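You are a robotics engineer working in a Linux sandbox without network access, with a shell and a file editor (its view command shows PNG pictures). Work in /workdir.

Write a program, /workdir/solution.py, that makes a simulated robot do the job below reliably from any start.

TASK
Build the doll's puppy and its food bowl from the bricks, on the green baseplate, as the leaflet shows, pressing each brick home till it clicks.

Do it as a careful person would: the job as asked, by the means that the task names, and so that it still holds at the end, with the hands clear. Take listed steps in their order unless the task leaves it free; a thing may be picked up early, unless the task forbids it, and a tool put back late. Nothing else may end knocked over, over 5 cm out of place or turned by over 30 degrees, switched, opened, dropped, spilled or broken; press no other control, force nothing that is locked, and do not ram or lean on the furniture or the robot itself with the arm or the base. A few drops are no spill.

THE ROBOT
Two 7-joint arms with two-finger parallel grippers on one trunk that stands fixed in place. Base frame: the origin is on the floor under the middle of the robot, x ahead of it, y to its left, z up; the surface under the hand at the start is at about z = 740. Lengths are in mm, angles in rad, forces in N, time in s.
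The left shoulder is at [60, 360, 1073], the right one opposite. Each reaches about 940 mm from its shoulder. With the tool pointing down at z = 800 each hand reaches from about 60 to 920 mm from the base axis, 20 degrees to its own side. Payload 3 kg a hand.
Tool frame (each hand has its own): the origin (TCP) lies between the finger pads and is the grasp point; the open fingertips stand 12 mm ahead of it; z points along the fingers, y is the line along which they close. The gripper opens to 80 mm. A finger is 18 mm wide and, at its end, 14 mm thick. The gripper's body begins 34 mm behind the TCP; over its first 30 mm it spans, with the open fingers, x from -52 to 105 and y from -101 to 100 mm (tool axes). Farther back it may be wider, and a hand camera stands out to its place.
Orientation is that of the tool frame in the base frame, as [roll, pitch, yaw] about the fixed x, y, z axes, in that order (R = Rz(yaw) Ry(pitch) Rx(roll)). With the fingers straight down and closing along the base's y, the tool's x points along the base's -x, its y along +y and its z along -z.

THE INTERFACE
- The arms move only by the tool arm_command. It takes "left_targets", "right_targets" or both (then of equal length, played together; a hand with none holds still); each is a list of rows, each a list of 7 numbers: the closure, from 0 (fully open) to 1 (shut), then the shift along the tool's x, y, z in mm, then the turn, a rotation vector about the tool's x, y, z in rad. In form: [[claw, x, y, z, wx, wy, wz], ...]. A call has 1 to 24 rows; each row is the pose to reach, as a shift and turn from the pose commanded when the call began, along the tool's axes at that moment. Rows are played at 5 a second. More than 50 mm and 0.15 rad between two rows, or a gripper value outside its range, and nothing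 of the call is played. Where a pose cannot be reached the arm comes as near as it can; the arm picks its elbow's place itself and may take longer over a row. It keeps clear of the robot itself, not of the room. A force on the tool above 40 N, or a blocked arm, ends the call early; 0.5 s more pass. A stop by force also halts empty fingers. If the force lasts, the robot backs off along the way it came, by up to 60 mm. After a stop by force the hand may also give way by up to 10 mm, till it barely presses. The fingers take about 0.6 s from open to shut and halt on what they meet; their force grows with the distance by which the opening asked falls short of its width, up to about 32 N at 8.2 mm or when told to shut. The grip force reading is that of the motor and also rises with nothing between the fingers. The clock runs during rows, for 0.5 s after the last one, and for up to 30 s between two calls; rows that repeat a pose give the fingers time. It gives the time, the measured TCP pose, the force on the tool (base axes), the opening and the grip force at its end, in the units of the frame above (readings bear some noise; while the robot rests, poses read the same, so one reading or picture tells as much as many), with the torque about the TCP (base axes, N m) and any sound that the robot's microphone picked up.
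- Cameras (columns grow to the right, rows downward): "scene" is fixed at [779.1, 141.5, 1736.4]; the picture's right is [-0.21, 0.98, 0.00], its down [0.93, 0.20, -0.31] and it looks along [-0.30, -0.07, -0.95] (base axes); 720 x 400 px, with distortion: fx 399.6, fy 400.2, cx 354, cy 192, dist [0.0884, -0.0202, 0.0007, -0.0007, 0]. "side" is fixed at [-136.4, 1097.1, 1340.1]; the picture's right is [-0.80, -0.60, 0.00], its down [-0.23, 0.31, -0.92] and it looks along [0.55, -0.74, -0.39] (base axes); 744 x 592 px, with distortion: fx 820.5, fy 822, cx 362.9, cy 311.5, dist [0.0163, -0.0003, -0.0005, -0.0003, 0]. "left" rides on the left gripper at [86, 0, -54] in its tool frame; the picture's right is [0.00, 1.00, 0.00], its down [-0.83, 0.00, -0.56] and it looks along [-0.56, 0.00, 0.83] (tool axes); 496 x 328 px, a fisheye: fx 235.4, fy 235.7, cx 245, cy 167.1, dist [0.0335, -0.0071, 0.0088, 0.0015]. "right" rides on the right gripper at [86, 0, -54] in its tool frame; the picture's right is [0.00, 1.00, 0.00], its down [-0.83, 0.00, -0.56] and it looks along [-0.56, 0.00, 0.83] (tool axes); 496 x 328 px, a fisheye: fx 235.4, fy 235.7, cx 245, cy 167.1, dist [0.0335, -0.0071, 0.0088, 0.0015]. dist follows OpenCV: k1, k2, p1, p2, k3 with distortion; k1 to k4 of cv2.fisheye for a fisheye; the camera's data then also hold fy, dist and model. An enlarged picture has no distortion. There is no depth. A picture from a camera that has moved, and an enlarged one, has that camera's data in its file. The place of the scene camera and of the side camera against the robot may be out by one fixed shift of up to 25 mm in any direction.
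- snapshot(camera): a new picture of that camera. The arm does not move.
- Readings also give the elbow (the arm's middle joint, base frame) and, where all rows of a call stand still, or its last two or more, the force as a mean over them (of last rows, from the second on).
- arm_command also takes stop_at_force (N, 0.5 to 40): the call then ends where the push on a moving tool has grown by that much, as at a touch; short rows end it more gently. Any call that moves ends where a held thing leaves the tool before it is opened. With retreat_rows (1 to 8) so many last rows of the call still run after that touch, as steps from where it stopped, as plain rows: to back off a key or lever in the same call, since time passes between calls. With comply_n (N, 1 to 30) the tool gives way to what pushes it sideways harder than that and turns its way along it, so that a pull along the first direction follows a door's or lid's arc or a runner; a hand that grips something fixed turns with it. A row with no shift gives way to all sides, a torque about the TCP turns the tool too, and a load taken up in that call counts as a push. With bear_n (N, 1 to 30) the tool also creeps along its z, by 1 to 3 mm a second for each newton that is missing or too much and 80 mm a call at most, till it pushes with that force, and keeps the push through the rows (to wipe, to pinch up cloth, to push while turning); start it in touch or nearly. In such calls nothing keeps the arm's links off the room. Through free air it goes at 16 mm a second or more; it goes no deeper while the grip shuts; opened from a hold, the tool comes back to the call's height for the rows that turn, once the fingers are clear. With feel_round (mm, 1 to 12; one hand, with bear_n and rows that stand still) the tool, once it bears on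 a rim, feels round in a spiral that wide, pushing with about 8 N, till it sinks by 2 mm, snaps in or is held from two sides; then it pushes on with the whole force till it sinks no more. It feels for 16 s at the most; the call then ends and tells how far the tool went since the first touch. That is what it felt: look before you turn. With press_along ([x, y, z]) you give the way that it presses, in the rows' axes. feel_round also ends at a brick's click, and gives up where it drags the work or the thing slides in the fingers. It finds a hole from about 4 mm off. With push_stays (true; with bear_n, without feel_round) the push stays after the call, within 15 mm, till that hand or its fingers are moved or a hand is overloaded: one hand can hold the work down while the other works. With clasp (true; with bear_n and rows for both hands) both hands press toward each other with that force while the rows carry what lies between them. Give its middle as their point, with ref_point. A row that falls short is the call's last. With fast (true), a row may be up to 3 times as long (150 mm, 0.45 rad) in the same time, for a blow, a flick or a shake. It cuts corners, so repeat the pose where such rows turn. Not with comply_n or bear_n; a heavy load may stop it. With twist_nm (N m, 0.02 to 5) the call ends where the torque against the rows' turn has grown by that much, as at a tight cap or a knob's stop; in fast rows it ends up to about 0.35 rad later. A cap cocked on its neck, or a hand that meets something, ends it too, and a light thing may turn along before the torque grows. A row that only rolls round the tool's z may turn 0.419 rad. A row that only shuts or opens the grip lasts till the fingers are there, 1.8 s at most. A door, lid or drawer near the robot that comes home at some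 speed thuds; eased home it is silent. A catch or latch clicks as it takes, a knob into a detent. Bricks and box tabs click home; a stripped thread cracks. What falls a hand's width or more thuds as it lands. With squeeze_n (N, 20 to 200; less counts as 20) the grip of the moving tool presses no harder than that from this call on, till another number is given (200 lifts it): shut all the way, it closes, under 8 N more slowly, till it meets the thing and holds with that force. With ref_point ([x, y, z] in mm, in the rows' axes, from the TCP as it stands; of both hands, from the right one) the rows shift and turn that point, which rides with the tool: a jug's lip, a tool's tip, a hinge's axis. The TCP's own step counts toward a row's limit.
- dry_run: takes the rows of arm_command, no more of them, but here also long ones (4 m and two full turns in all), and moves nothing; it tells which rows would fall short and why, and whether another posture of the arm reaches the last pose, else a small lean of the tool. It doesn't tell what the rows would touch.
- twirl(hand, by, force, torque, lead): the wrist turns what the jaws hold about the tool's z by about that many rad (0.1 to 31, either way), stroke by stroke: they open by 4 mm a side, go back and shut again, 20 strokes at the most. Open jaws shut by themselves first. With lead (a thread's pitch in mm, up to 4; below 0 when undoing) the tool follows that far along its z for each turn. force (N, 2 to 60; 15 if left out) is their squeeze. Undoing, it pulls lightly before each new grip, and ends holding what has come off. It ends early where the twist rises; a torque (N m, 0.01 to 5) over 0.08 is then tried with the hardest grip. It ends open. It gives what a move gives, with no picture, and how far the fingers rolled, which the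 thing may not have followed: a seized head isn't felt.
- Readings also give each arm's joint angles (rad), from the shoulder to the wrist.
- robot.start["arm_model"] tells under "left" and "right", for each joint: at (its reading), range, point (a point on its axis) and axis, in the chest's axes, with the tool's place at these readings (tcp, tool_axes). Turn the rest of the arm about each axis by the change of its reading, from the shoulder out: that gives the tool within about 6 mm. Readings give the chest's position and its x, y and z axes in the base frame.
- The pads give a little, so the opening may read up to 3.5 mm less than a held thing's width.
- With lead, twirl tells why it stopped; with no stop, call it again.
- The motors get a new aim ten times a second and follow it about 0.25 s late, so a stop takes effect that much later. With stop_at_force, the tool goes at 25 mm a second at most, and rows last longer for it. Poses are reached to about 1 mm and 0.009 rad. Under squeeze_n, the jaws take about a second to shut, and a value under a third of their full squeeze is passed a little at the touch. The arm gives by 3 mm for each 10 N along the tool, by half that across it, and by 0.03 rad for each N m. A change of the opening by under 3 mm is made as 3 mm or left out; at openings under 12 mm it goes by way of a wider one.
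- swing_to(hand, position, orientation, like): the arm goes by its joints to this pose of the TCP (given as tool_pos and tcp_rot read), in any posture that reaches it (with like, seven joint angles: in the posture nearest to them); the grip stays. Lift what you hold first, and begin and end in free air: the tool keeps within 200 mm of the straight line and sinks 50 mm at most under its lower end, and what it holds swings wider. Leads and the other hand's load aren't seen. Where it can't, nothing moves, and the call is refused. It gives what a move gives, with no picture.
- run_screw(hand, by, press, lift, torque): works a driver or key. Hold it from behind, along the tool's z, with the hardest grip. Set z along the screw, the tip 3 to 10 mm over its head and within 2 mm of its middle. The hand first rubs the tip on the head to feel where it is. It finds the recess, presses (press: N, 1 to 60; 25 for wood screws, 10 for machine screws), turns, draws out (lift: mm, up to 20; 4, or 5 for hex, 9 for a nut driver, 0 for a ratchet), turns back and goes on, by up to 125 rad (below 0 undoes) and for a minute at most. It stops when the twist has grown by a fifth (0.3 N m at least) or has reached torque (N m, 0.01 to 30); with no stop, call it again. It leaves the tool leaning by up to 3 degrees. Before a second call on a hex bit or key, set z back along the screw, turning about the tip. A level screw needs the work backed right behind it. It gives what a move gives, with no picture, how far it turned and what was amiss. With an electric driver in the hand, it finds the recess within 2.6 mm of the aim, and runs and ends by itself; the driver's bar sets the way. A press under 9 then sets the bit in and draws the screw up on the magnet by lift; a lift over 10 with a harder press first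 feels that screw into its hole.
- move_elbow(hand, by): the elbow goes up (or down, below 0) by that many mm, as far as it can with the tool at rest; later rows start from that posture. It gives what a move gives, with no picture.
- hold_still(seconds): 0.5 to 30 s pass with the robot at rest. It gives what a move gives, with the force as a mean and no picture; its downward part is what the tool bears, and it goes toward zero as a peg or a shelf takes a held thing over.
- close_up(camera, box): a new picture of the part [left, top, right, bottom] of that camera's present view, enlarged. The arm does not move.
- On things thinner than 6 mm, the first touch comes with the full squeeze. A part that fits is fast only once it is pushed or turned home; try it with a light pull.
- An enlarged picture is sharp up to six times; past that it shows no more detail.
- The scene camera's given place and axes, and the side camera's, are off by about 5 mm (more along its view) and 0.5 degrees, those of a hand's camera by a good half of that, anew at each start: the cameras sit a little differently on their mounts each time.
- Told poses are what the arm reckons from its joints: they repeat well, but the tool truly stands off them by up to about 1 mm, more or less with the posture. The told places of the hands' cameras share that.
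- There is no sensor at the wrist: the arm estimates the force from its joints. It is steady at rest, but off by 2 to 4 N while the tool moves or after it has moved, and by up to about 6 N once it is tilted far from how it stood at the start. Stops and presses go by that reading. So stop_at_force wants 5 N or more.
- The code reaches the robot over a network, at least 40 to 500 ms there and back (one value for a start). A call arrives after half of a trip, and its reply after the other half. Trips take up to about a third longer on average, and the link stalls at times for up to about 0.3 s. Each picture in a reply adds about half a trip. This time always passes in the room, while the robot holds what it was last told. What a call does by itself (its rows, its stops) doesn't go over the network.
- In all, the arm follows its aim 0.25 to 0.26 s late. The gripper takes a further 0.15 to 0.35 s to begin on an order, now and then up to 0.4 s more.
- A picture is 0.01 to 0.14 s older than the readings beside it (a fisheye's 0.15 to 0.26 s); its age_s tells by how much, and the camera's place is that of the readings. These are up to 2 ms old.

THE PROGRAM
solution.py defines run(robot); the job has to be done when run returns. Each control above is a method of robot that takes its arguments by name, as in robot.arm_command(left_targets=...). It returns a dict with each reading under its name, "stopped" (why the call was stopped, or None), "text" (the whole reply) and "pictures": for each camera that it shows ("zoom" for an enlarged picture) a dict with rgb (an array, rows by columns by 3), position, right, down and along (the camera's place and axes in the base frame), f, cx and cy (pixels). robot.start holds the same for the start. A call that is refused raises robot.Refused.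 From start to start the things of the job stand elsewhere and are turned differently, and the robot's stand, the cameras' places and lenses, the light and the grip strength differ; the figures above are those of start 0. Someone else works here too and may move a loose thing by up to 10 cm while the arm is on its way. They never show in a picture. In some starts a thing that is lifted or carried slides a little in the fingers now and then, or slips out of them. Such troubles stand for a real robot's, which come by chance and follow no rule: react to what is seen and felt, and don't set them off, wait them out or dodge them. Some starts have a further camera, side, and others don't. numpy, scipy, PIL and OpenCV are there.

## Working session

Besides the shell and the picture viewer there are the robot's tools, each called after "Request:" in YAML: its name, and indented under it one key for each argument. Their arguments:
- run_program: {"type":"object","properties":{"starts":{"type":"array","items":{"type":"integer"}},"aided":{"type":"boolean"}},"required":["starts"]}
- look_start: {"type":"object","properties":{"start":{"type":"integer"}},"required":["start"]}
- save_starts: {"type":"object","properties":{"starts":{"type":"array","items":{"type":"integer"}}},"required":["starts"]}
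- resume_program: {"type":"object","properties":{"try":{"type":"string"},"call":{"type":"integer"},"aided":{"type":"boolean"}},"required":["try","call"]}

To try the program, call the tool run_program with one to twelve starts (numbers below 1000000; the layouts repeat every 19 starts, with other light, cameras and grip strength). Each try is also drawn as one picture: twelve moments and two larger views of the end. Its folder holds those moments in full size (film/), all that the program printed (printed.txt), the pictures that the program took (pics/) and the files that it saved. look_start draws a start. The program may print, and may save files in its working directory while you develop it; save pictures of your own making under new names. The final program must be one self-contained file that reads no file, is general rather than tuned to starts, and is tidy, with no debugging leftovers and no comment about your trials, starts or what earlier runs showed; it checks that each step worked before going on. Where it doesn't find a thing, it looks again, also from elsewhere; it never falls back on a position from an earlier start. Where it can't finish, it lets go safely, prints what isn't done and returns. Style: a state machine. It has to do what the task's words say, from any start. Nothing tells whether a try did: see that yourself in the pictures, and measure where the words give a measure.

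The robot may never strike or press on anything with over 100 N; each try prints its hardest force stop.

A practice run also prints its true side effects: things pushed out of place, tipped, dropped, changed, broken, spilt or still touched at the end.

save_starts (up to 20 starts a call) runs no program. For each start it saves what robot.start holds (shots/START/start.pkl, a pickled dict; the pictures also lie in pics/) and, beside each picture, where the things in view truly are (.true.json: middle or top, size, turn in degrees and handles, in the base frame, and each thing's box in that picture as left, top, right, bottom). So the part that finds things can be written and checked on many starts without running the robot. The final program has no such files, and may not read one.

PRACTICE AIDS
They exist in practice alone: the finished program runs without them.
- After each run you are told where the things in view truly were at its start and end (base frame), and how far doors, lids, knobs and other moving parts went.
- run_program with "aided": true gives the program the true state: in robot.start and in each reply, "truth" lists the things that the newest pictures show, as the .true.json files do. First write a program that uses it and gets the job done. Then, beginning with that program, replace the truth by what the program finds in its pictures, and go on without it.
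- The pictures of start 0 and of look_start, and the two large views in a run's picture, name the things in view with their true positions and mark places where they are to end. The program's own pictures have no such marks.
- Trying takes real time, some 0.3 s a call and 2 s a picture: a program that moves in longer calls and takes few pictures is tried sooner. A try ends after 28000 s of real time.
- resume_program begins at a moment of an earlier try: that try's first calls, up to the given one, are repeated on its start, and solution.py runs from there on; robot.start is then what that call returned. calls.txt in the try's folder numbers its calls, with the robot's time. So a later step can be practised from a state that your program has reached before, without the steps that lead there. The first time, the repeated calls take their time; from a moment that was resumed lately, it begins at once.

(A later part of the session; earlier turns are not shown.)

Request:
run_program:
  starts: [60,61,62,64,66,67,1013,20482,314159,271828,161803,999999]
  aided: false

```text
start 60: the program ran to its end; ended at 1022 s after 676 calls; force stops 0; side effects: none; picture: runs/038_start60/film.png
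truly, at the start (base frame, mm): green base plate middle [561.0, 52.0, 745.0], turned -89.0 degrees; white two-by-two brick middle [616.0, -234.0, 752.0], turned 124.0 degrees; white two-by-two brick middle [600.0, 182.0, 752.0], turned 162.0 degrees; orange two-by-two brick middle [522.0, 326.0, 752.0], turned -83.0 degrees; orange two-by-two brick middle [467.0, -295.0, 752.0], turned 120.0 degrees; blue two-by-two brick middle [411.0, 144.0, 752.0], turned 130.0 degrees; yellow two-by-two building tile middle [393.0, 79.0, 743.0], turned 33.0 degrees; white two-by-six building plate middle [590.0, 416.0, 745.0], turned 50.0 degrees; orange two-by-four brick middle [466.0, -165.0, 752.0], turned 170.0 degrees; white two-by-two brick middle [428.0, -25.0, 752.0], turned 88.0 degrees; brown two-by-two building tile middle [537.0, 209.0, 743.0], turned -69.0 degrees; orange two-by-two sloped brick middle [402.0, 260.0, 752.0], turned 163.0 degrees; red two-by-two building plate middle [456.0, -239.0, 745.0], turned -92.0 degrees; white two-by-three brick middle [364.0, 404.0, 752.0], turned -78.0 degrees; orange two-by-four building plate middle [654.0, -117.0, 745.0], turned -95.0 degrees; black one-by-two building tile middle [474.0, 254.0, 743.0], turned -171.0 degrees
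truly, at the end (base frame, mm): green base plate middle [558.0, 53.0, 745.0], turned -89.0 degrees; white two-by-two brick middle [557.0, 69.0, 758.0], turned -179.0 degrees; white two-by-two brick middle [558.0, 69.0, 803.0], turned -178.0 degrees; orange two-by-two brick middle [558.0, 69.0, 777.0], turned 1.0 degrees; orange two-by-two brick middle [558.0, 69.0, 854.0], turned -178.0 degrees; blue two-by-two brick middle [588.0, 118.0, 758.0], turned -179.0 degrees; yellow two-by-two building tile middle [588.0, 118.0, 769.0], turned 91.0 degrees; white two-by-six building plate middle [558.0, 37.0, 790.0], turned -88.0 degrees; orange two-by-four brick middle [559.0, 21.0, 803.0], turned -89.0 degrees; white two-by-two brick middle [559.0, 5.0, 758.0], turned -178.0 degrees; brown two-by-two building tile middle [558.0, 37.0, 814.0], turned -89.0 degrees; orange two-by-two sloped brick middle [559.0, 5.0, 822.0], turned 91.0 degrees; red two-by-two building plate middle [558.0, 69.0, 816.0], turned -89.0 degrees; white two-by-three brick middle [557.0, 77.0, 829.0], turned -89.0 degrees; orange two-by-four building plate middle [558.0, 69.0, 841.0], turned 2.0 degrees; black one-by-two building tile middle [557.0, 93.0, 839.0], turned -179.0 degrees

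start 61: the program ran to its end; ended at 861 s after 736 calls; force stops 0; side effects: none; picture: runs/038_start61/film.png
truly, at the start (base frame, mm): green base plate middle [664.0, -47.0, 745.0], turned -92.0 degrees; white two-by-two brick middle [528.0, -53.0, 752.0], turned -128.0 degrees; white two-by-two brick middle [567.0, 64.0, 752.0], turned 70.0 degrees; orange two-by-two brick middle [511.0, 23.0, 752.0], turned 180.0 degrees; orange two-by-two brick middle [686.0, -239.0, 752.0], turned -129.0 degrees; blue two-by-two brick middle [520.0, 220.0, 752.0], turned 164.0 degrees; yellow two-by-two building tile middle [752.0, -297.0, 743.0], turned 8.0 degrees; white two-by-six building plate middle [766.0, 362.0, 745.0], turned -158.0 degrees; orange two-by-four brick middle [582.0, -232.0, 752.0], turned -143.0 degrees; white two-by-two brick middle [536.0, -125.0, 752.0], turned -171.0 degrees; brown two-by-two building tile middle [854.0, 290.0, 743.0], turned 153.0 degrees; orange two-by-two sloped brick middle [606.0, 210.0, 752.0], turned -150.0 degrees; red two-by-two building plate middle [615.0, -371.0, 745.0], turned 129.0 degrees; white two-by-three brick middle [642.0, 273.0, 752.0], turned -30.0 degrees; orange two-by-four building plate middle [773.0, -72.0, 745.0], turned 7.0 degrees; black one-by-two building tile middle [510.0, 100.0, 743.0], turned -120.0 degrees
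truly, at the end (base frame, mm): green base plate middle [661.0, -46.0, 745.0], turned -91.0 degrees; white two-by-two brick middle [660.0, -62.0, 758.0], turned -1.0 degrees; white two-by-two brick middle [660.0, -62.0, 803.0], turned -1.0 degrees; orange two-by-two brick middle [660.0, -62.0, 777.0], turned -91.0 degrees; orange two-by-two brick middle [661.0, -62.0, 854.0], turned -1.0 degrees; blue two-by-two brick middle [627.0, -109.0, 758.0], turned -91.0 degrees; yellow two-by-two building tile middle [627.0, -109.0, 769.0], turned 89.0 degrees; white two-by-six building plate middle [661.0, -30.0, 790.0], turned 89.0 degrees; orange two-by-four brick middle [661.0, -14.0, 803.0], turned -91.0 degrees; white two-by-two brick middle [662.0, 2.0, 758.0], turned -91.0 degrees; brown two-by-two building tile middle [661.0, -30.0, 814.0], turned 89.0 degrees; orange two-by-two sloped brick middle [662.0, 2.0, 822.0], turned -91.0 degrees; red two-by-two building plate middle [660.0, -62.0, 816.0], turned 179.0 degrees; white two-by-three brick middle [660.0, -70.0, 828.0], turned -91.0 degrees; orange two-by-four building plate middle [661.0, -62.0, 867.0], turned -1.0 degrees; black one-by-two building tile middle [660.0, -86.0, 839.0], turned 179.0 degrees
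reach: the yellow 2x2 tile is not where it was

start 62: the program ran to its end; ended at 1116 s after 770 calls; force stops 0; side effects: none; picture: runs/038_start62/film.png
truly, at the start (base frame, mm): green base plate middle [579.0, -84.0, 745.0], turned -92.0 degrees; white two-by-two brick middle [480.0, -321.0, 752.0], turned 12.0 degrees; white two-by-two brick middle [513.0, 110.0, 752.0], turned 133.0 degrees; orange two-by-two brick middle [700.0, -58.0, 752.0], turned 170.0 degrees; orange two-by-two brick middle [610.0, -325.0, 752.0], turned -112.0 degrees; blue two-by-two brick middle [723.0, 328.0, 752.0], turned 64.0 degrees; yellow two-by-two building tile middle [695.0, -308.0, 743.0], turned -28.0 degrees; white two-by-six building plate middle [666.0, 206.0, 745.0], turned -104.0 degrees; orange two-by-four brick middle [566.0, 49.0, 752.0], turned 14.0 degrees; white two-by-two brick middle [626.0, -426.0, 752.0], turned 161.0 degrees; brown two-by-two building tile middle [447.0, 167.0, 743.0], turned -165.0 degrees; orange two-by-two sloped brick middle [467.0, 19.0, 752.0], turned -146.0 degrees; red two-by-two building plate middle [520.0, -487.0, 745.0], turned 72.0 degrees; white two-by-three brick middle [583.0, -227.0, 752.0], turned 15.0 degrees; orange two-by-four building plate middle [720.0, -192.0, 745.0], turned -25.0 degrees; black one-by-two building tile middle [450.0, 85.0, 743.0], turned -3.0 degrees
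truly, at the end (base frame, mm): green base plate middle [576.0, -76.0, 745.0], turned -91.0 degrees; white two-by-two brick middle [577.0, -28.0, 758.0], turned 179.0 degrees; white two-by-two brick middle [576.0, -92.0, 803.0], turned 179.0 degrees; orange two-by-two brick middle [576.0, -92.0, 854.0], turned -1.0 degrees; orange two-by-two brick middle [576.0, -92.0, 777.0], turned -1.0 degrees; blue two-by-two brick middle [543.0, -140.0, 758.0], turned -91.0 degrees; yellow two-by-two building tile middle [543.0, -140.0, 769.0], turned 179.0 degrees; white two-by-six building plate middle [576.0, -60.0, 790.0], turned -91.0 degrees; orange two-by-four brick middle [577.0, -44.0, 803.0], turned -91.0 degrees; white two-by-two brick middle [576.0, -92.0, 758.0], turned -91.0 degrees; brown two-by-two building tile middle [577.0, -60.0, 814.0], turned 179.0 degrees; orange two-by-two sloped brick middle [577.0, -28.0, 822.0], turned -91.0 degrees; red two-by-two building plate middle [576.0, -92.0, 816.0], turned 90.0 degrees; white two-by-three brick middle [576.0, -100.0, 829.0], turned -91.0 degrees; orange two-by-four building plate middle [577.0, -92.0, 867.0], turned 179.0 degrees; black one-by-two building tile middle [576.0, -116.0, 839.0], turned -1.0 degrees
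reach: the white 2x6 plate is not where it was
align: the black 1x2 tile does not go in

start 64: the program ran to its end; ended at 841 s after 662 calls; force stops 0; side effects: none; picture: runs/038_start64/film.png
truly, at the start (base frame, mm): green base plate middle [667.0, 80.0, 745.0], turned 91.0 degrees; white two-by-two brick middle [423.0, 1.0, 752.0], turned 27.0 degrees; white two-by-two brick middle [581.0, 165.0, 752.0], turned 90.0 degrees; orange two-by-two brick middle [713.0, 252.0, 752.0], turned 151.0 degrees; orange two-by-two brick middle [580.0, -103.0, 752.0], turned -102.0 degrees; blue two-by-two brick middle [548.0, 97.0, 752.0], turned 118.0 degrees; yellow two-by-two building tile middle [450.0, -224.0, 743.0], turned 179.0 degrees; white two-by-six building plate middle [450.0, 272.0, 745.0], turned -56.0 degrees; orange two-by-four brick middle [597.0, -219.0, 752.0], turned -97.0 degrees; white two-by-two brick middle [566.0, -45.0, 752.0], turned 93.0 degrees; brown two-by-two building tile middle [564.0, 253.0, 743.0], turned 15.0 degrees; orange two-by-two sloped brick middle [842.0, 315.0, 752.0], turned 121.0 degrees; red two-by-two building plate middle [657.0, -72.0, 745.0], turned 139.0 degrees; white two-by-three brick middle [611.0, 415.0, 752.0], turned -47.0 degrees; orange two-by-four building plate middle [472.0, -149.0, 745.0], turned 74.0 degrees; black one-by-two building tile middle [643.0, 252.0, 743.0], turned 138.0 degrees
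truly, at the end (base frame, mm): green base plate middle [665.0, 82.0, 745.0], turned 91.0 degrees; white two-by-two brick middle [665.0, 98.0, 758.0], turned 92.0 degrees; white two-by-two brick middle [666.0, 34.0, 758.0], turned 92.0 degrees; orange two-by-two brick middle [665.0, 98.0, 854.0], turned -178.0 degrees; orange two-by-two brick middle [666.0, 34.0, 777.0], turned -89.0 degrees; blue two-by-two brick middle [695.0, 147.0, 758.0], turned -89.0 degrees; yellow two-by-two building tile middle [695.0, 147.0, 769.0], turned -89.0 degrees; white two-by-six building plate middle [665.0, 66.0, 790.0], turned -89.0 degrees; orange two-by-four brick middle [666.0, 50.0, 803.0], turned -89.0 degrees; white two-by-two brick middle [665.0, 98.0, 803.0], turned 91.0 degrees; brown two-by-two building tile middle [666.0, 66.0, 814.0], turned 1.0 degrees; orange two-by-two sloped brick middle [666.0, 34.0, 822.0], turned 91.0 degrees; red two-by-two building plate middle [665.0, 98.0, 816.0], turned -178.0 degrees; white two-by-three brick middle [665.0, 106.0, 829.0], turned -88.0 degrees; orange two-by-four building plate middle [665.0, 98.0, 841.0], turned -178.0 degrees; black one-by-two building tile middle [664.0, 122.0, 839.0], turned -178.0 degrees

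start 66: the program ran to its end; ended at 927 s after 711 calls; force stops 0; side effects: none; picture: runs/038_start66/film.png
truly, at the start (base frame, mm): green base plate middle [620.0, 115.0, 745.0], turned 8.0 degrees; white two-by-two brick middle [718.0, -218.0, 752.0], turned 48.0 degrees; white two-by-two brick middle [612.0, 298.0, 752.0], turned -117.0 degrees; orange two-by-two brick middle [681.0, 267.0, 752.0], turned -11.0 degrees; orange two-by-two brick middle [567.0, -80.0, 752.0], turned 83.0 degrees; blue two-by-two brick middle [673.0, -57.0, 752.0], turned 39.0 degrees; yellow two-by-two building tile middle [497.0, 61.0, 743.0], turned 113.0 degrees; white two-by-six building plate middle [742.0, 313.0, 745.0], turned -91.0 degrees; orange two-by-four brick middle [724.0, -132.0, 752.0], turned -58.0 degrees; white two-by-two brick middle [781.0, -35.0, 752.0], turned -74.0 degrees; brown two-by-two building tile middle [540.0, 489.0, 743.0], turned -84.0 degrees; orange two-by-two sloped brick middle [766.0, 145.0, 752.0], turned -87.0 degrees; red two-by-two building plate middle [505.0, -286.0, 745.0], turned 179.0 degrees; white two-by-three brick middle [647.0, 21.0, 752.0], turned 179.0 degrees; orange two-by-four building plate middle [769.0, 70.0, 745.0], turned -103.0 degrees; black one-by-two building tile middle [492.0, 337.0, 743.0], turned 25.0 degrees
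truly, at the end (base frame, mm): green base plate middle [615.0, 112.0, 745.0], turned 8.0 degrees; white two-by-two brick middle [599.0, 110.0, 758.0], turned -172.0 degrees; white two-by-two brick middle [663.0, 119.0, 758.0], turned -82.0 degrees; orange two-by-two brick middle [663.0, 119.0, 777.0], turned 8.0 degrees; orange two-by-two brick middle [599.0, 110.0, 777.0], turned -172.0 degrees; blue two-by-two brick middle [547.0, 135.0, 758.0], turned 98.0 degrees; yellow two-by-two building tile middle [547.0, 135.0, 769.0], turned -82.0 degrees; white two-by-six building plate middle [631.0, 114.0, 790.0], turned 8.0 degrees; orange two-by-four brick middle [647.0, 117.0, 803.0], turned 8.0 degrees; white two-by-two brick middle [599.0, 110.0, 803.0], turned 98.0 degrees; brown two-by-two building tile middle [631.0, 114.0, 814.0], turned 8.0 degrees; orange two-by-two sloped brick middle [663.0, 119.0, 822.0], turned -172.0 degrees; red two-by-two building plate middle [599.0, 110.0, 816.0], turned -82.0 degrees; white two-by-three brick middle [591.0, 109.0, 829.0], turned -172.0 degrees; orange two-by-four building plate middle [599.0, 110.0, 841.0], turned -82.0 degrees; black one-by-two building tile middle [575.0, 107.0, 839.0], turned 98.0 degrees

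start 67: the program ran to its end; ended at 857 s after 678 calls; force stops 0; side effects: none; picture: runs/038_start67/film.png
truly, at the start (base frame, mm): green base plate middle [536.0, -84.0, 745.0], turned 166.0 degrees; white two-by-two brick middle [664.0, -92.0, 752.0], turned 108.0 degrees; white two-by-two brick middle [562.0, 366.0, 752.0], turned -131.0 degrees; orange two-by-two brick middle [636.0, 87.0, 752.0], turned -145.0 degrees; orange two-by-two brick middle [480.0, -365.0, 752.0], turned 31.0 degrees; blue two-by-two brick middle [687.0, 169.0, 752.0], turned 0.0 degrees; yellow two-by-two building tile middle [540.0, -262.0, 743.0], turned 120.0 degrees; white two-by-six building plate middle [511.0, 281.0, 745.0], turned 144.0 degrees; orange two-by-four brick middle [447.0, -211.0, 752.0], turned 160.0 degrees; white two-by-two brick middle [694.0, -281.0, 752.0], turned 163.0 degrees; brown two-by-two building tile middle [500.0, 199.0, 743.0], turned -40.0 degrees; orange two-by-two sloped brick middle [463.0, 38.0, 752.0], turned 7.0 degrees; red two-by-two building plate middle [403.0, -101.0, 745.0], turned -83.0 degrees; white two-by-three brick middle [557.0, 34.0, 752.0], turned 10.0 degrees; orange two-by-four building plate middle [635.0, -399.0, 745.0], turned -38.0 degrees; black one-by-two building tile middle [500.0, 130.0, 743.0], turned -100.0 degrees
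truly, at the end (base frame, mm): green base plate middle [535.0, -84.0, 745.0], turned 165.0 degrees; white two-by-two brick middle [581.0, -96.0, 758.0], turned -105.0 degrees; white two-by-two brick middle [520.0, -80.0, 803.0], turned -104.0 degrees; orange two-by-two brick middle [520.0, -80.0, 854.0], turned -105.0 degrees; orange two-by-two brick middle [581.0, -96.0, 777.0], turned 166.0 degrees; blue two-by-two brick middle [481.0, -37.0, 758.0], turned -14.0 degrees; yellow two-by-two building tile middle [481.0, -37.0, 769.0], turned -104.0 degrees; white two-by-six building plate middle [550.0, -88.0, 790.0], turned 166.0 degrees; orange two-by-four brick middle [566.0, -92.0, 803.0], turned 166.0 degrees; white two-by-two brick middle [519.0, -80.0, 758.0], turned -105.0 degrees; brown two-by-two building tile middle [551.0, -88.0, 814.0], turned -14.0 degrees; orange two-by-two sloped brick middle [582.0, -96.0, 822.0], turned 166.0 degrees; red two-by-two building plate middle [520.0, -80.0, 816.0], turned 76.0 degrees; white two-by-three brick middle [512.0, -78.0, 829.0], turned -14.0 degrees; orange two-by-four building plate middle [519.0, -80.0, 867.0], turned 75.0 degrees; black one-by-two building tile middle [496.0, -74.0, 839.0], turned -104.0 degrees
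reach: the blue 2x2 brick is not where it was

start 1013: the program ran to its end; ended at 803 s after 665 calls; force stops 0; side effects: none; picture: runs/038_start1013/film.png
truly, at the start (base frame, mm): green base plate middle [561.0, 52.0, 745.0], turned -89.0 degrees; white two-by-two brick middle [684.0, -121.0, 752.0], turned -3.0 degrees; white two-by-two brick middle [653.0, 372.0, 752.0], turned -144.0 degrees; orange two-by-two brick middle [535.0, 354.0, 752.0], turned 45.0 degrees; orange two-by-two brick middle [568.0, -201.0, 752.0], turned -146.0 degrees; blue two-by-two brick middle [441.0, 56.0, 752.0], turned 61.0 degrees; yellow two-by-two building tile middle [468.0, -37.0, 743.0], turned 84.0 degrees; white two-by-six building plate middle [628.0, 267.0, 745.0], turned -22.0 degrees; orange two-by-four brick middle [686.0, -36.0, 752.0], turned -65.0 degrees; white two-by-two brick middle [640.0, -219.0, 752.0], turned -44.0 degrees; brown two-by-two building tile middle [534.0, 237.0, 743.0], turned -123.0 degrees; orange two-by-two sloped brick middle [652.0, 53.0, 752.0], turned 140.0 degrees; red two-by-two building plate middle [450.0, 196.0, 745.0], turned 168.0 degrees; white two-by-three brick middle [508.0, 429.0, 752.0], turned 155.0 degrees; orange two-by-four building plate middle [418.0, -143.0, 745.0], turned -89.0 degrees; black one-by-two building tile middle [551.0, 180.0, 743.0], turned -71.0 degrees
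truly, at the end (base frame, mm): green base plate middle [558.0, 51.0, 745.0], turned -88.0 degrees; white two-by-two brick middle [557.0, 67.0, 803.0], turned 92.0 degrees; white two-by-two brick middle [557.0, 67.0, 758.0], turned -88.0 degrees; orange two-by-two brick middle [557.0, 67.0, 777.0], turned 92.0 degrees; orange two-by-two brick middle [558.0, 67.0, 854.0], turned -88.0 degrees; blue two-by-two brick middle [587.0, 116.0, 758.0], turned 92.0 degrees; yellow two-by-two building tile middle [587.0, 116.0, 769.0], turned 92.0 degrees; white two-by-six building plate middle [559.0, 35.0, 790.0], turned -88.0 degrees; orange two-by-four brick middle [559.0, 19.0, 803.0], turned -88.0 degrees; white two-by-two brick middle [560.0, 3.0, 758.0], turned 2.0 degrees; brown two-by-two building tile middle [558.0, 35.0, 814.0], turned -178.0 degrees; orange two-by-two sloped brick middle [560.0, 3.0, 822.0], turned 92.0 degrees; red two-by-two building plate middle [557.0, 67.0, 816.0], turned 92.0 degrees; white two-by-three brick middle [557.0, 75.0, 829.0], turned 92.0 degrees; orange two-by-four building plate middle [557.0, 67.0, 841.0], turned 2.0 degrees; black one-by-two building tile middle [556.0, 91.0, 839.0], turned -177.0 degrees

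start 20482: the program ran to its end; ended at 1127 s after 674 calls; force stops 0; side effects: none; picture: runs/038_start20482/film.png
truly, at the start (base frame, mm): green base plate middle [515.0, -1.0, 745.0], turned -92.0 degrees; white two-by-two brick middle [478.0, -201.0, 752.0], turned -103.0 degrees; white two-by-two brick middle [554.0, 225.0, 752.0], turned -82.0 degrees; orange two-by-two brick middle [575.0, 158.0, 752.0], turned 146.0 degrees; orange two-by-two brick middle [628.0, -25.0, 752.0], turned 45.0 degrees; blue two-by-two brick middle [697.0, 10.0, 752.0], turned 172.0 degrees; yellow two-by-two building tile middle [678.0, -105.0, 743.0], turned 102.0 degrees; white two-by-six building plate middle [660.0, 362.0, 745.0], turned -41.0 degrees; orange two-by-four brick middle [568.0, -157.0, 752.0], turned 1.0 degrees; white two-by-two brick middle [426.0, -96.0, 752.0], turned -166.0 degrees; brown two-by-two building tile middle [531.0, 363.0, 743.0], turned 177.0 degrees; orange two-by-two sloped brick middle [515.0, 283.0, 752.0], turned -138.0 degrees; red two-by-two building plate middle [400.0, 18.0, 745.0], turned -73.0 degrees; white two-by-three brick middle [708.0, 95.0, 752.0], turned -91.0 degrees; orange two-by-four building plate middle [453.0, 204.0, 745.0], turned -159.0 degrees; black one-by-two building tile middle [712.0, 473.0, 743.0], turned 57.0 degrees
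truly, at the end (base frame, mm): green base plate middle [513.0, -1.0, 745.0], turned -93.0 degrees; white two-by-two brick middle [512.0, -17.0, 758.0], turned -3.0 degrees; white two-by-two brick middle [512.0, -17.0, 803.0], turned -93.0 degrees; orange two-by-two brick middle [515.0, 47.0, 777.0], turned -3.0 degrees; orange two-by-two brick middle [512.0, -17.0, 777.0], turned -93.0 degrees; blue two-by-two brick middle [478.0, -63.0, 758.0], turned -3.0 degrees; yellow two-by-two building tile middle [478.0, -63.0, 769.0], turned -93.0 degrees; white two-by-six building plate middle [514.0, 15.0, 790.0], turned -93.0 degrees; orange two-by-four brick middle [515.0, 31.0, 803.0], turned 87.0 degrees; white two-by-two brick middle [515.0, 47.0, 758.0], turned -3.0 degrees; brown two-by-two building tile middle [514.0, 15.0, 814.0], turned 87.0 degrees; orange two-by-two sloped brick middle [515.0, 47.0, 822.0], turned -93.0 degrees; red two-by-two building plate middle [512.0, -17.0, 816.0], turned 177.0 degrees; white two-by-three brick middle [512.0, -25.0, 829.0], turned 87.0 degrees; orange two-by-four building plate middle [512.0, -17.0, 841.0], turned 177.0 degrees; black one-by-two building tile middle [511.0, -41.0, 839.0], turned -3.0 degrees
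reach: the orange 2x2 brick is not where it was

start 314159: the program ran to its end; ended at 904 s after 678 calls; force stops 0; side effects: none; picture: runs/038_start314159/film.png
truly, at the start (base frame, mm): green base plate middle [635.0, 82.0, 745.0], turned 46.0 degrees; white two-by-two brick middle [429.0, -304.0, 752.0], turned 40.0 degrees; white two-by-two brick middle [390.0, 277.0, 752.0], turned -30.0 degrees; orange two-by-two brick middle [420.0, 90.0, 752.0], turned -98.0 degrees; orange two-by-two brick middle [434.0, -200.0, 752.0], turned 112.0 degrees; blue two-by-two brick middle [582.0, 208.0, 752.0], turned -13.0 degrees; yellow two-by-two building tile middle [569.0, -135.0, 743.0], turned -75.0 degrees; white two-by-six building plate middle [403.0, 458.0, 745.0], turned 126.0 degrees; orange two-by-four brick middle [545.0, -205.0, 752.0], turned 55.0 degrees; white two-by-two brick middle [505.0, 119.0, 752.0], turned -44.0 degrees; brown two-by-two building tile middle [568.0, 404.0, 743.0], turned -157.0 degrees; orange two-by-two sloped brick middle [605.0, 306.0, 752.0], turned -110.0 degrees; red two-by-two building plate middle [473.0, -108.0, 745.0], turned -123.0 degrees; white two-by-three brick middle [458.0, 256.0, 752.0], turned 45.0 degrees; orange two-by-four building plate middle [634.0, -50.0, 745.0], turned 18.0 degrees; black one-by-two building tile middle [487.0, 18.0, 743.0], turned 18.0 degrees
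truly, at the end (base frame, mm): green base plate middle [628.0, 85.0, 745.0], turned 45.0 degrees; white two-by-two brick middle [617.0, 74.0, 803.0], turned -135.0 degrees; white two-by-two brick middle [662.0, 120.0, 758.0], turned 45.0 degrees; orange two-by-two brick middle [662.0, 120.0, 777.0], turned 45.0 degrees; orange two-by-two brick middle [617.0, 74.0, 854.0], turned -45.0 degrees; blue two-by-two brick middle [560.0, 62.0, 758.0], turned 135.0 degrees; yellow two-by-two building tile middle [560.0, 62.0, 769.0], turned 135.0 degrees; white two-by-six building plate middle [639.0, 97.0, 790.0], turned -135.0 degrees; orange two-by-four brick middle [651.0, 108.0, 803.0], turned -135.0 degrees; white two-by-two brick middle [617.0, 74.0, 758.0], turned 45.0 degrees; brown two-by-two building tile middle [639.0, 97.0, 814.0], turned -45.0 degrees; orange two-by-two sloped brick middle [662.0, 120.0, 822.0], turned -135.0 degrees; red two-by-two building plate middle [617.0, 74.0, 816.0], turned 45.0 degrees; white two-by-three brick middle [611.0, 68.0, 829.0], turned -135.0 degrees; orange two-by-four building plate middle [617.0, 74.0, 867.0], turned -45.0 degrees; black one-by-two building tile middle [600.0, 57.0, 839.0], turned -45.0 degrees

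start 271828: the program ran to its end; ended at 851 s after 654 calls; force stops 0; side effects: none; picture: runs/038_start271828/film.png
truly, at the start (base frame, mm): green base plate middle [546.0, 91.0, 745.0], turned -93.0 degrees; white two-by-two brick middle [474.0, -192.0, 752.0], turned -168.0 degrees; white two-by-two brick middle [451.0, 446.0, 752.0], turned -169.0 degrees; orange two-by-two brick middle [523.0, 492.0, 752.0], turned -134.0 degrees; orange two-by-two brick middle [537.0, -249.0, 752.0], turned -94.0 degrees; blue two-by-two brick middle [492.0, 298.0, 752.0], turned -126.0 degrees; yellow two-by-two building tile middle [449.0, -73.0, 743.0], turned -70.0 degrees; white two-by-six building plate middle [699.0, 335.0, 745.0], turned -163.0 degrees; orange two-by-four brick middle [388.0, -22.0, 752.0], turned -80.0 degrees; white two-by-two brick middle [429.0, -278.0, 752.0], turned -111.0 degrees; brown two-by-two building tile middle [654.0, 410.0, 743.0], turned 172.0 degrees; orange two-by-two sloped brick middle [599.0, 414.0, 752.0], turned 122.0 degrees; red two-by-two building plate middle [645.0, 139.0, 745.0], turned 38.0 degrees; white two-by-three brick middle [589.0, 309.0, 752.0], turned 164.0 degrees; orange two-by-four building plate middle [537.0, -98.0, 745.0], turned -4.0 degrees; black one-by-two building tile middle [443.0, 80.0, 743.0], turned 98.0 degrees
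truly, at the end (base frame, mm): green base plate middle [544.0, 92.0, 745.0], turned -93.0 degrees; white two-by-two brick middle [545.0, 108.0, 758.0], turned -93.0 degrees; white two-by-two brick middle [545.0, 108.0, 803.0], turned -3.0 degrees; orange two-by-two brick middle [546.0, 108.0, 854.0], turned -93.0 degrees; orange two-by-two brick middle [545.0, 108.0, 777.0], turned -3.0 degrees; blue two-by-two brick middle [579.0, 154.0, 758.0], turned -93.0 degrees; yellow two-by-two building tile middle [579.0, 154.0, 769.0], turned -3.0 degrees; white two-by-six building plate middle [544.0, 76.0, 790.0], turned 87.0 degrees; orange two-by-four brick middle [543.0, 60.0, 803.0], turned -93.0 degrees; white two-by-two brick middle [542.0, 44.0, 758.0], turned -93.0 degrees; brown two-by-two building tile middle [544.0, 76.0, 814.0], turned 87.0 degrees; orange two-by-two sloped brick middle [542.0, 44.0, 822.0], turned 87.0 degrees; red two-by-two building plate middle [545.0, 108.0, 816.0], turned 87.0 degrees; white two-by-three brick middle [546.0, 116.0, 829.0], turned 87.0 degrees; orange two-by-four building plate middle [546.0, 108.0, 841.0], turned -3.0 degrees; black one-by-two building tile middle [547.0, 132.0, 839.0], turned -3.0 degrees

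start 161803: the program ran to its end; ended at 880 s after 705 calls; force stops 0; side effects: none; picture: runs/038_start161803/film.png
truly, at the start (base frame, mm): green base plate middle [692.0, 90.0, 745.0], turned -97.0 degrees; white two-by-two brick middle [653.0, -282.0, 752.0], turned -2.0 degrees; white two-by-two brick middle [656.0, 219.0, 752.0], turned 70.0 degrees; orange two-by-two brick middle [599.0, 427.0, 752.0], turned 169.0 degrees; orange two-by-two brick middle [658.0, -57.0, 752.0], turned -6.0 degrees; blue two-by-two brick middle [784.0, 162.0, 752.0], turned -103.0 degrees; yellow two-by-two building tile middle [840.0, 65.0, 743.0], turned 75.0 degrees; white two-by-six building plate middle [667.0, 393.0, 745.0], turned -75.0 degrees; orange two-by-four brick middle [563.0, -40.0, 752.0], turned -60.0 degrees; white two-by-two brick middle [570.0, -163.0, 752.0], turned -122.0 degrees; brown two-by-two building tile middle [938.0, 336.0, 743.0], turned -169.0 degrees; orange two-by-two sloped brick middle [794.0, 221.0, 752.0], turned 134.0 degrees; red two-by-two building plate middle [778.0, -242.0, 745.0], turned 39.0 degrees; white two-by-three brick middle [559.0, 102.0, 752.0], turned 75.0 degrees; orange two-by-four building plate middle [812.0, -162.0, 745.0], turned -35.0 degrees; black one-by-two building tile middle [549.0, 400.0, 743.0], turned 39.0 degrees
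truly, at the end (base frame, mm): green base plate middle [692.0, 91.0, 745.0], turned -97.0 degrees; white two-by-two brick middle [690.0, 76.0, 803.0], turned -7.0 degrees; white two-by-two brick middle [698.0, 139.0, 758.0], turned -97.0 degrees; orange two-by-two brick middle [698.0, 139.0, 777.0], turned -7.0 degrees; orange two-by-two brick middle [690.0, 76.0, 777.0], turned 83.0 degrees; blue two-by-two brick middle [652.0, 32.0, 758.0], turned 83.0 degrees; yellow two-by-two building tile middle [652.0, 32.0, 769.0], turned -97.0 degrees; white two-by-six building plate middle [694.0, 107.0, 790.0], turned -97.0 degrees; orange two-by-four brick middle [696.0, 123.0, 803.0], turned -97.0 degrees; white two-by-two brick middle [690.0, 76.0, 758.0], turned -7.0 degrees; brown two-by-two building tile middle [694.0, 107.0, 814.0], turned -7.0 degrees; orange two-by-two sloped brick middle [698.0, 139.0, 822.0], turned -97.0 degrees; red two-by-two building plate middle [690.0, 75.0, 816.0], turned 83.0 degrees; white two-by-three brick middle [689.0, 68.0, 829.0], turned 83.0 degrees; orange two-by-four building plate middle [690.0, 76.0, 841.0], turned -7.0 degrees; black one-by-two building tile middle [687.0, 52.0, 839.0], turned -7.0 degrees
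reach: the orange 2x4 brick is not where it was

start 999999: the program ran to its end; ended at 832 s after 685 calls; force stops 0; side effects: none; picture: runs/038_start999999/film.png
truly, at the start (base frame, mm): green base plate middle [536.0, -84.0, 745.0], turned 166.0 degrees; white two-by-two brick middle [664.0, -91.0, 752.0], turned 108.0 degrees; white two-by-two brick middle [562.0, 366.0, 752.0], turned -131.0 degrees; orange two-by-two brick middle [636.0, 87.0, 752.0], turned -145.0 degrees; orange two-by-two brick middle [480.0, -365.0, 752.0], turned 31.0 degrees; blue two-by-two brick middle [687.0, 169.0, 752.0], turned 0.0 degrees; yellow two-by-two building tile middle [540.0, -262.0, 743.0], turned 120.0 degrees; white two-by-six building plate middle [511.0, 281.0, 745.0], turned 144.0 degrees; orange two-by-four brick middle [447.0, -211.0, 752.0], turned 160.0 degrees; white two-by-two brick middle [695.0, -281.0, 752.0], turned 163.0 degrees; brown two-by-two building tile middle [500.0, 199.0, 743.0], turned -40.0 degrees; orange two-by-two sloped brick middle [463.0, 38.0, 752.0], turned 7.0 degrees; red two-by-two building plate middle [403.0, -101.0, 745.0], turned -83.0 degrees; white two-by-three brick middle [557.0, 35.0, 752.0], turned 10.0 degrees; orange two-by-four building plate middle [635.0, -398.0, 745.0], turned -38.0 degrees; black one-by-two building tile middle [500.0, 131.0, 743.0], turned -100.0 degrees
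truly, at the end (base frame, mm): green base plate middle [532.0, -85.0, 745.0], turned 166.0 degrees; white two-by-two brick middle [579.0, -96.0, 758.0], turned -104.0 degrees; white two-by-two brick middle [517.0, -81.0, 803.0], turned -104.0 degrees; orange two-by-two brick middle [517.0, -80.0, 854.0], turned -103.0 degrees; orange two-by-two brick middle [579.0, -96.0, 777.0], turned 166.0 degrees; blue two-by-two brick middle [477.0, -39.0, 758.0], turned -14.0 degrees; yellow two-by-two building tile middle [477.0, -39.0, 769.0], turned -104.0 degrees; white two-by-six building plate middle [548.0, -88.0, 790.0], turned 166.0 degrees; orange two-by-four brick middle [563.0, -92.0, 803.0], turned 166.0 degrees; white two-by-two brick middle [517.0, -81.0, 758.0], turned -104.0 degrees; brown two-by-two building tile middle [548.0, -88.0, 814.0], turned -13.0 degrees; orange two-by-two sloped brick middle [579.0, -96.0, 822.0], turned 166.0 degrees; red two-by-two building plate middle [517.0, -81.0, 816.0], turned 76.0 degrees; white two-by-three brick middle [509.0, -79.0, 829.0], turned -14.0 degrees; orange two-by-four building plate middle [517.0, -80.0, 867.0], turned 77.0 degrees; black one-by-two building tile middle [493.0, -75.0, 840.0], turned -104.0 degrees
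reach: the orange 2x4 brick is not where it was
```

View /workdir/v/m.png

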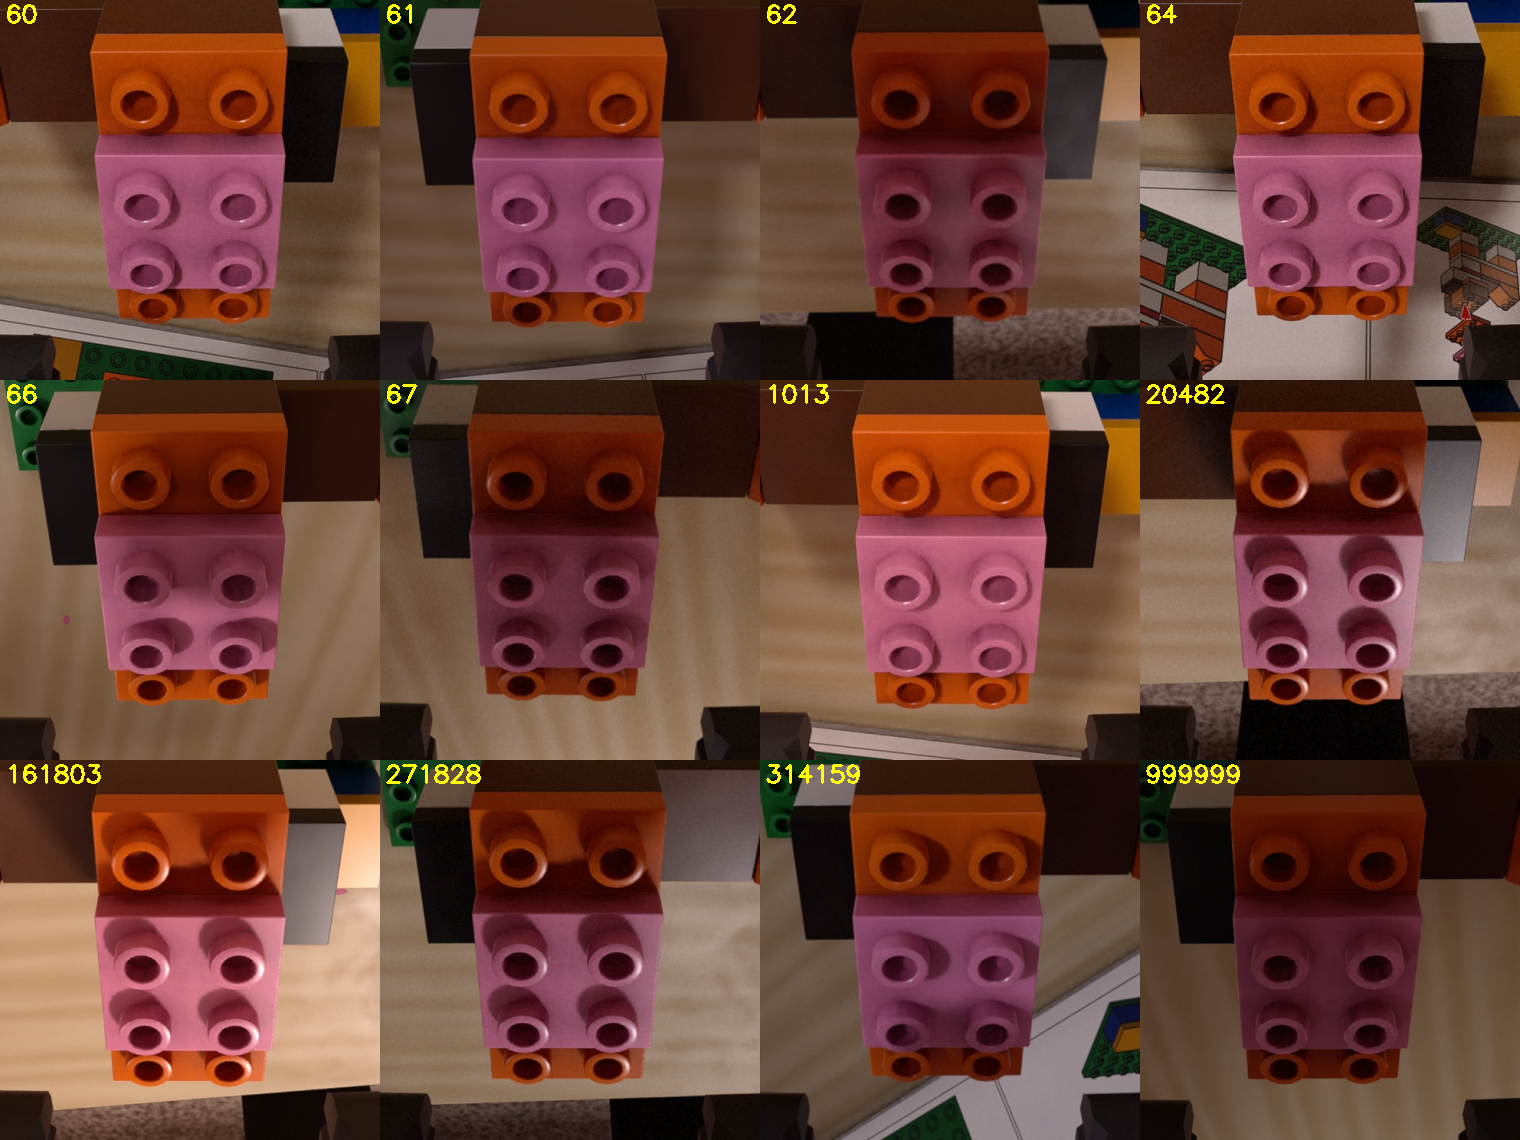

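```bash
cd /workdir && python3 - <<'EOF'
import glob,os,cv2,numpy as np
ims=[]
for s in (999999,67,271828):
    p=sorted(glob.glob(f'runs/038_start{s}/pics/*_zoom.png'),key=lambda p:int(os.path.basename(p).split('_')[0]))[-1]
    im=cv2.imread(p)[:130,20:170].astype(np.float32)
    im=np.uint8(255*np.clip(im/np.percentile(im,99),0,1)**0.6)
    im=cv2.resize(im,None,fx=3.5,fy=3.5,interpolation=cv2.INTER_CUBIC)
    cv2.putText(im,str(s),(5,22),0,0.8,(0,255,255),2); ims.append(im)
cv2.imwrite('v/m.png',np.hstack(ims))
EOF
cat runs/038_start999999/printed.txt; cmp solution.py runs/038_start999999/solution.py && echo same_as_run
```

```text
reach: the orange 2x4 brick is not where it was
same_as_run
```

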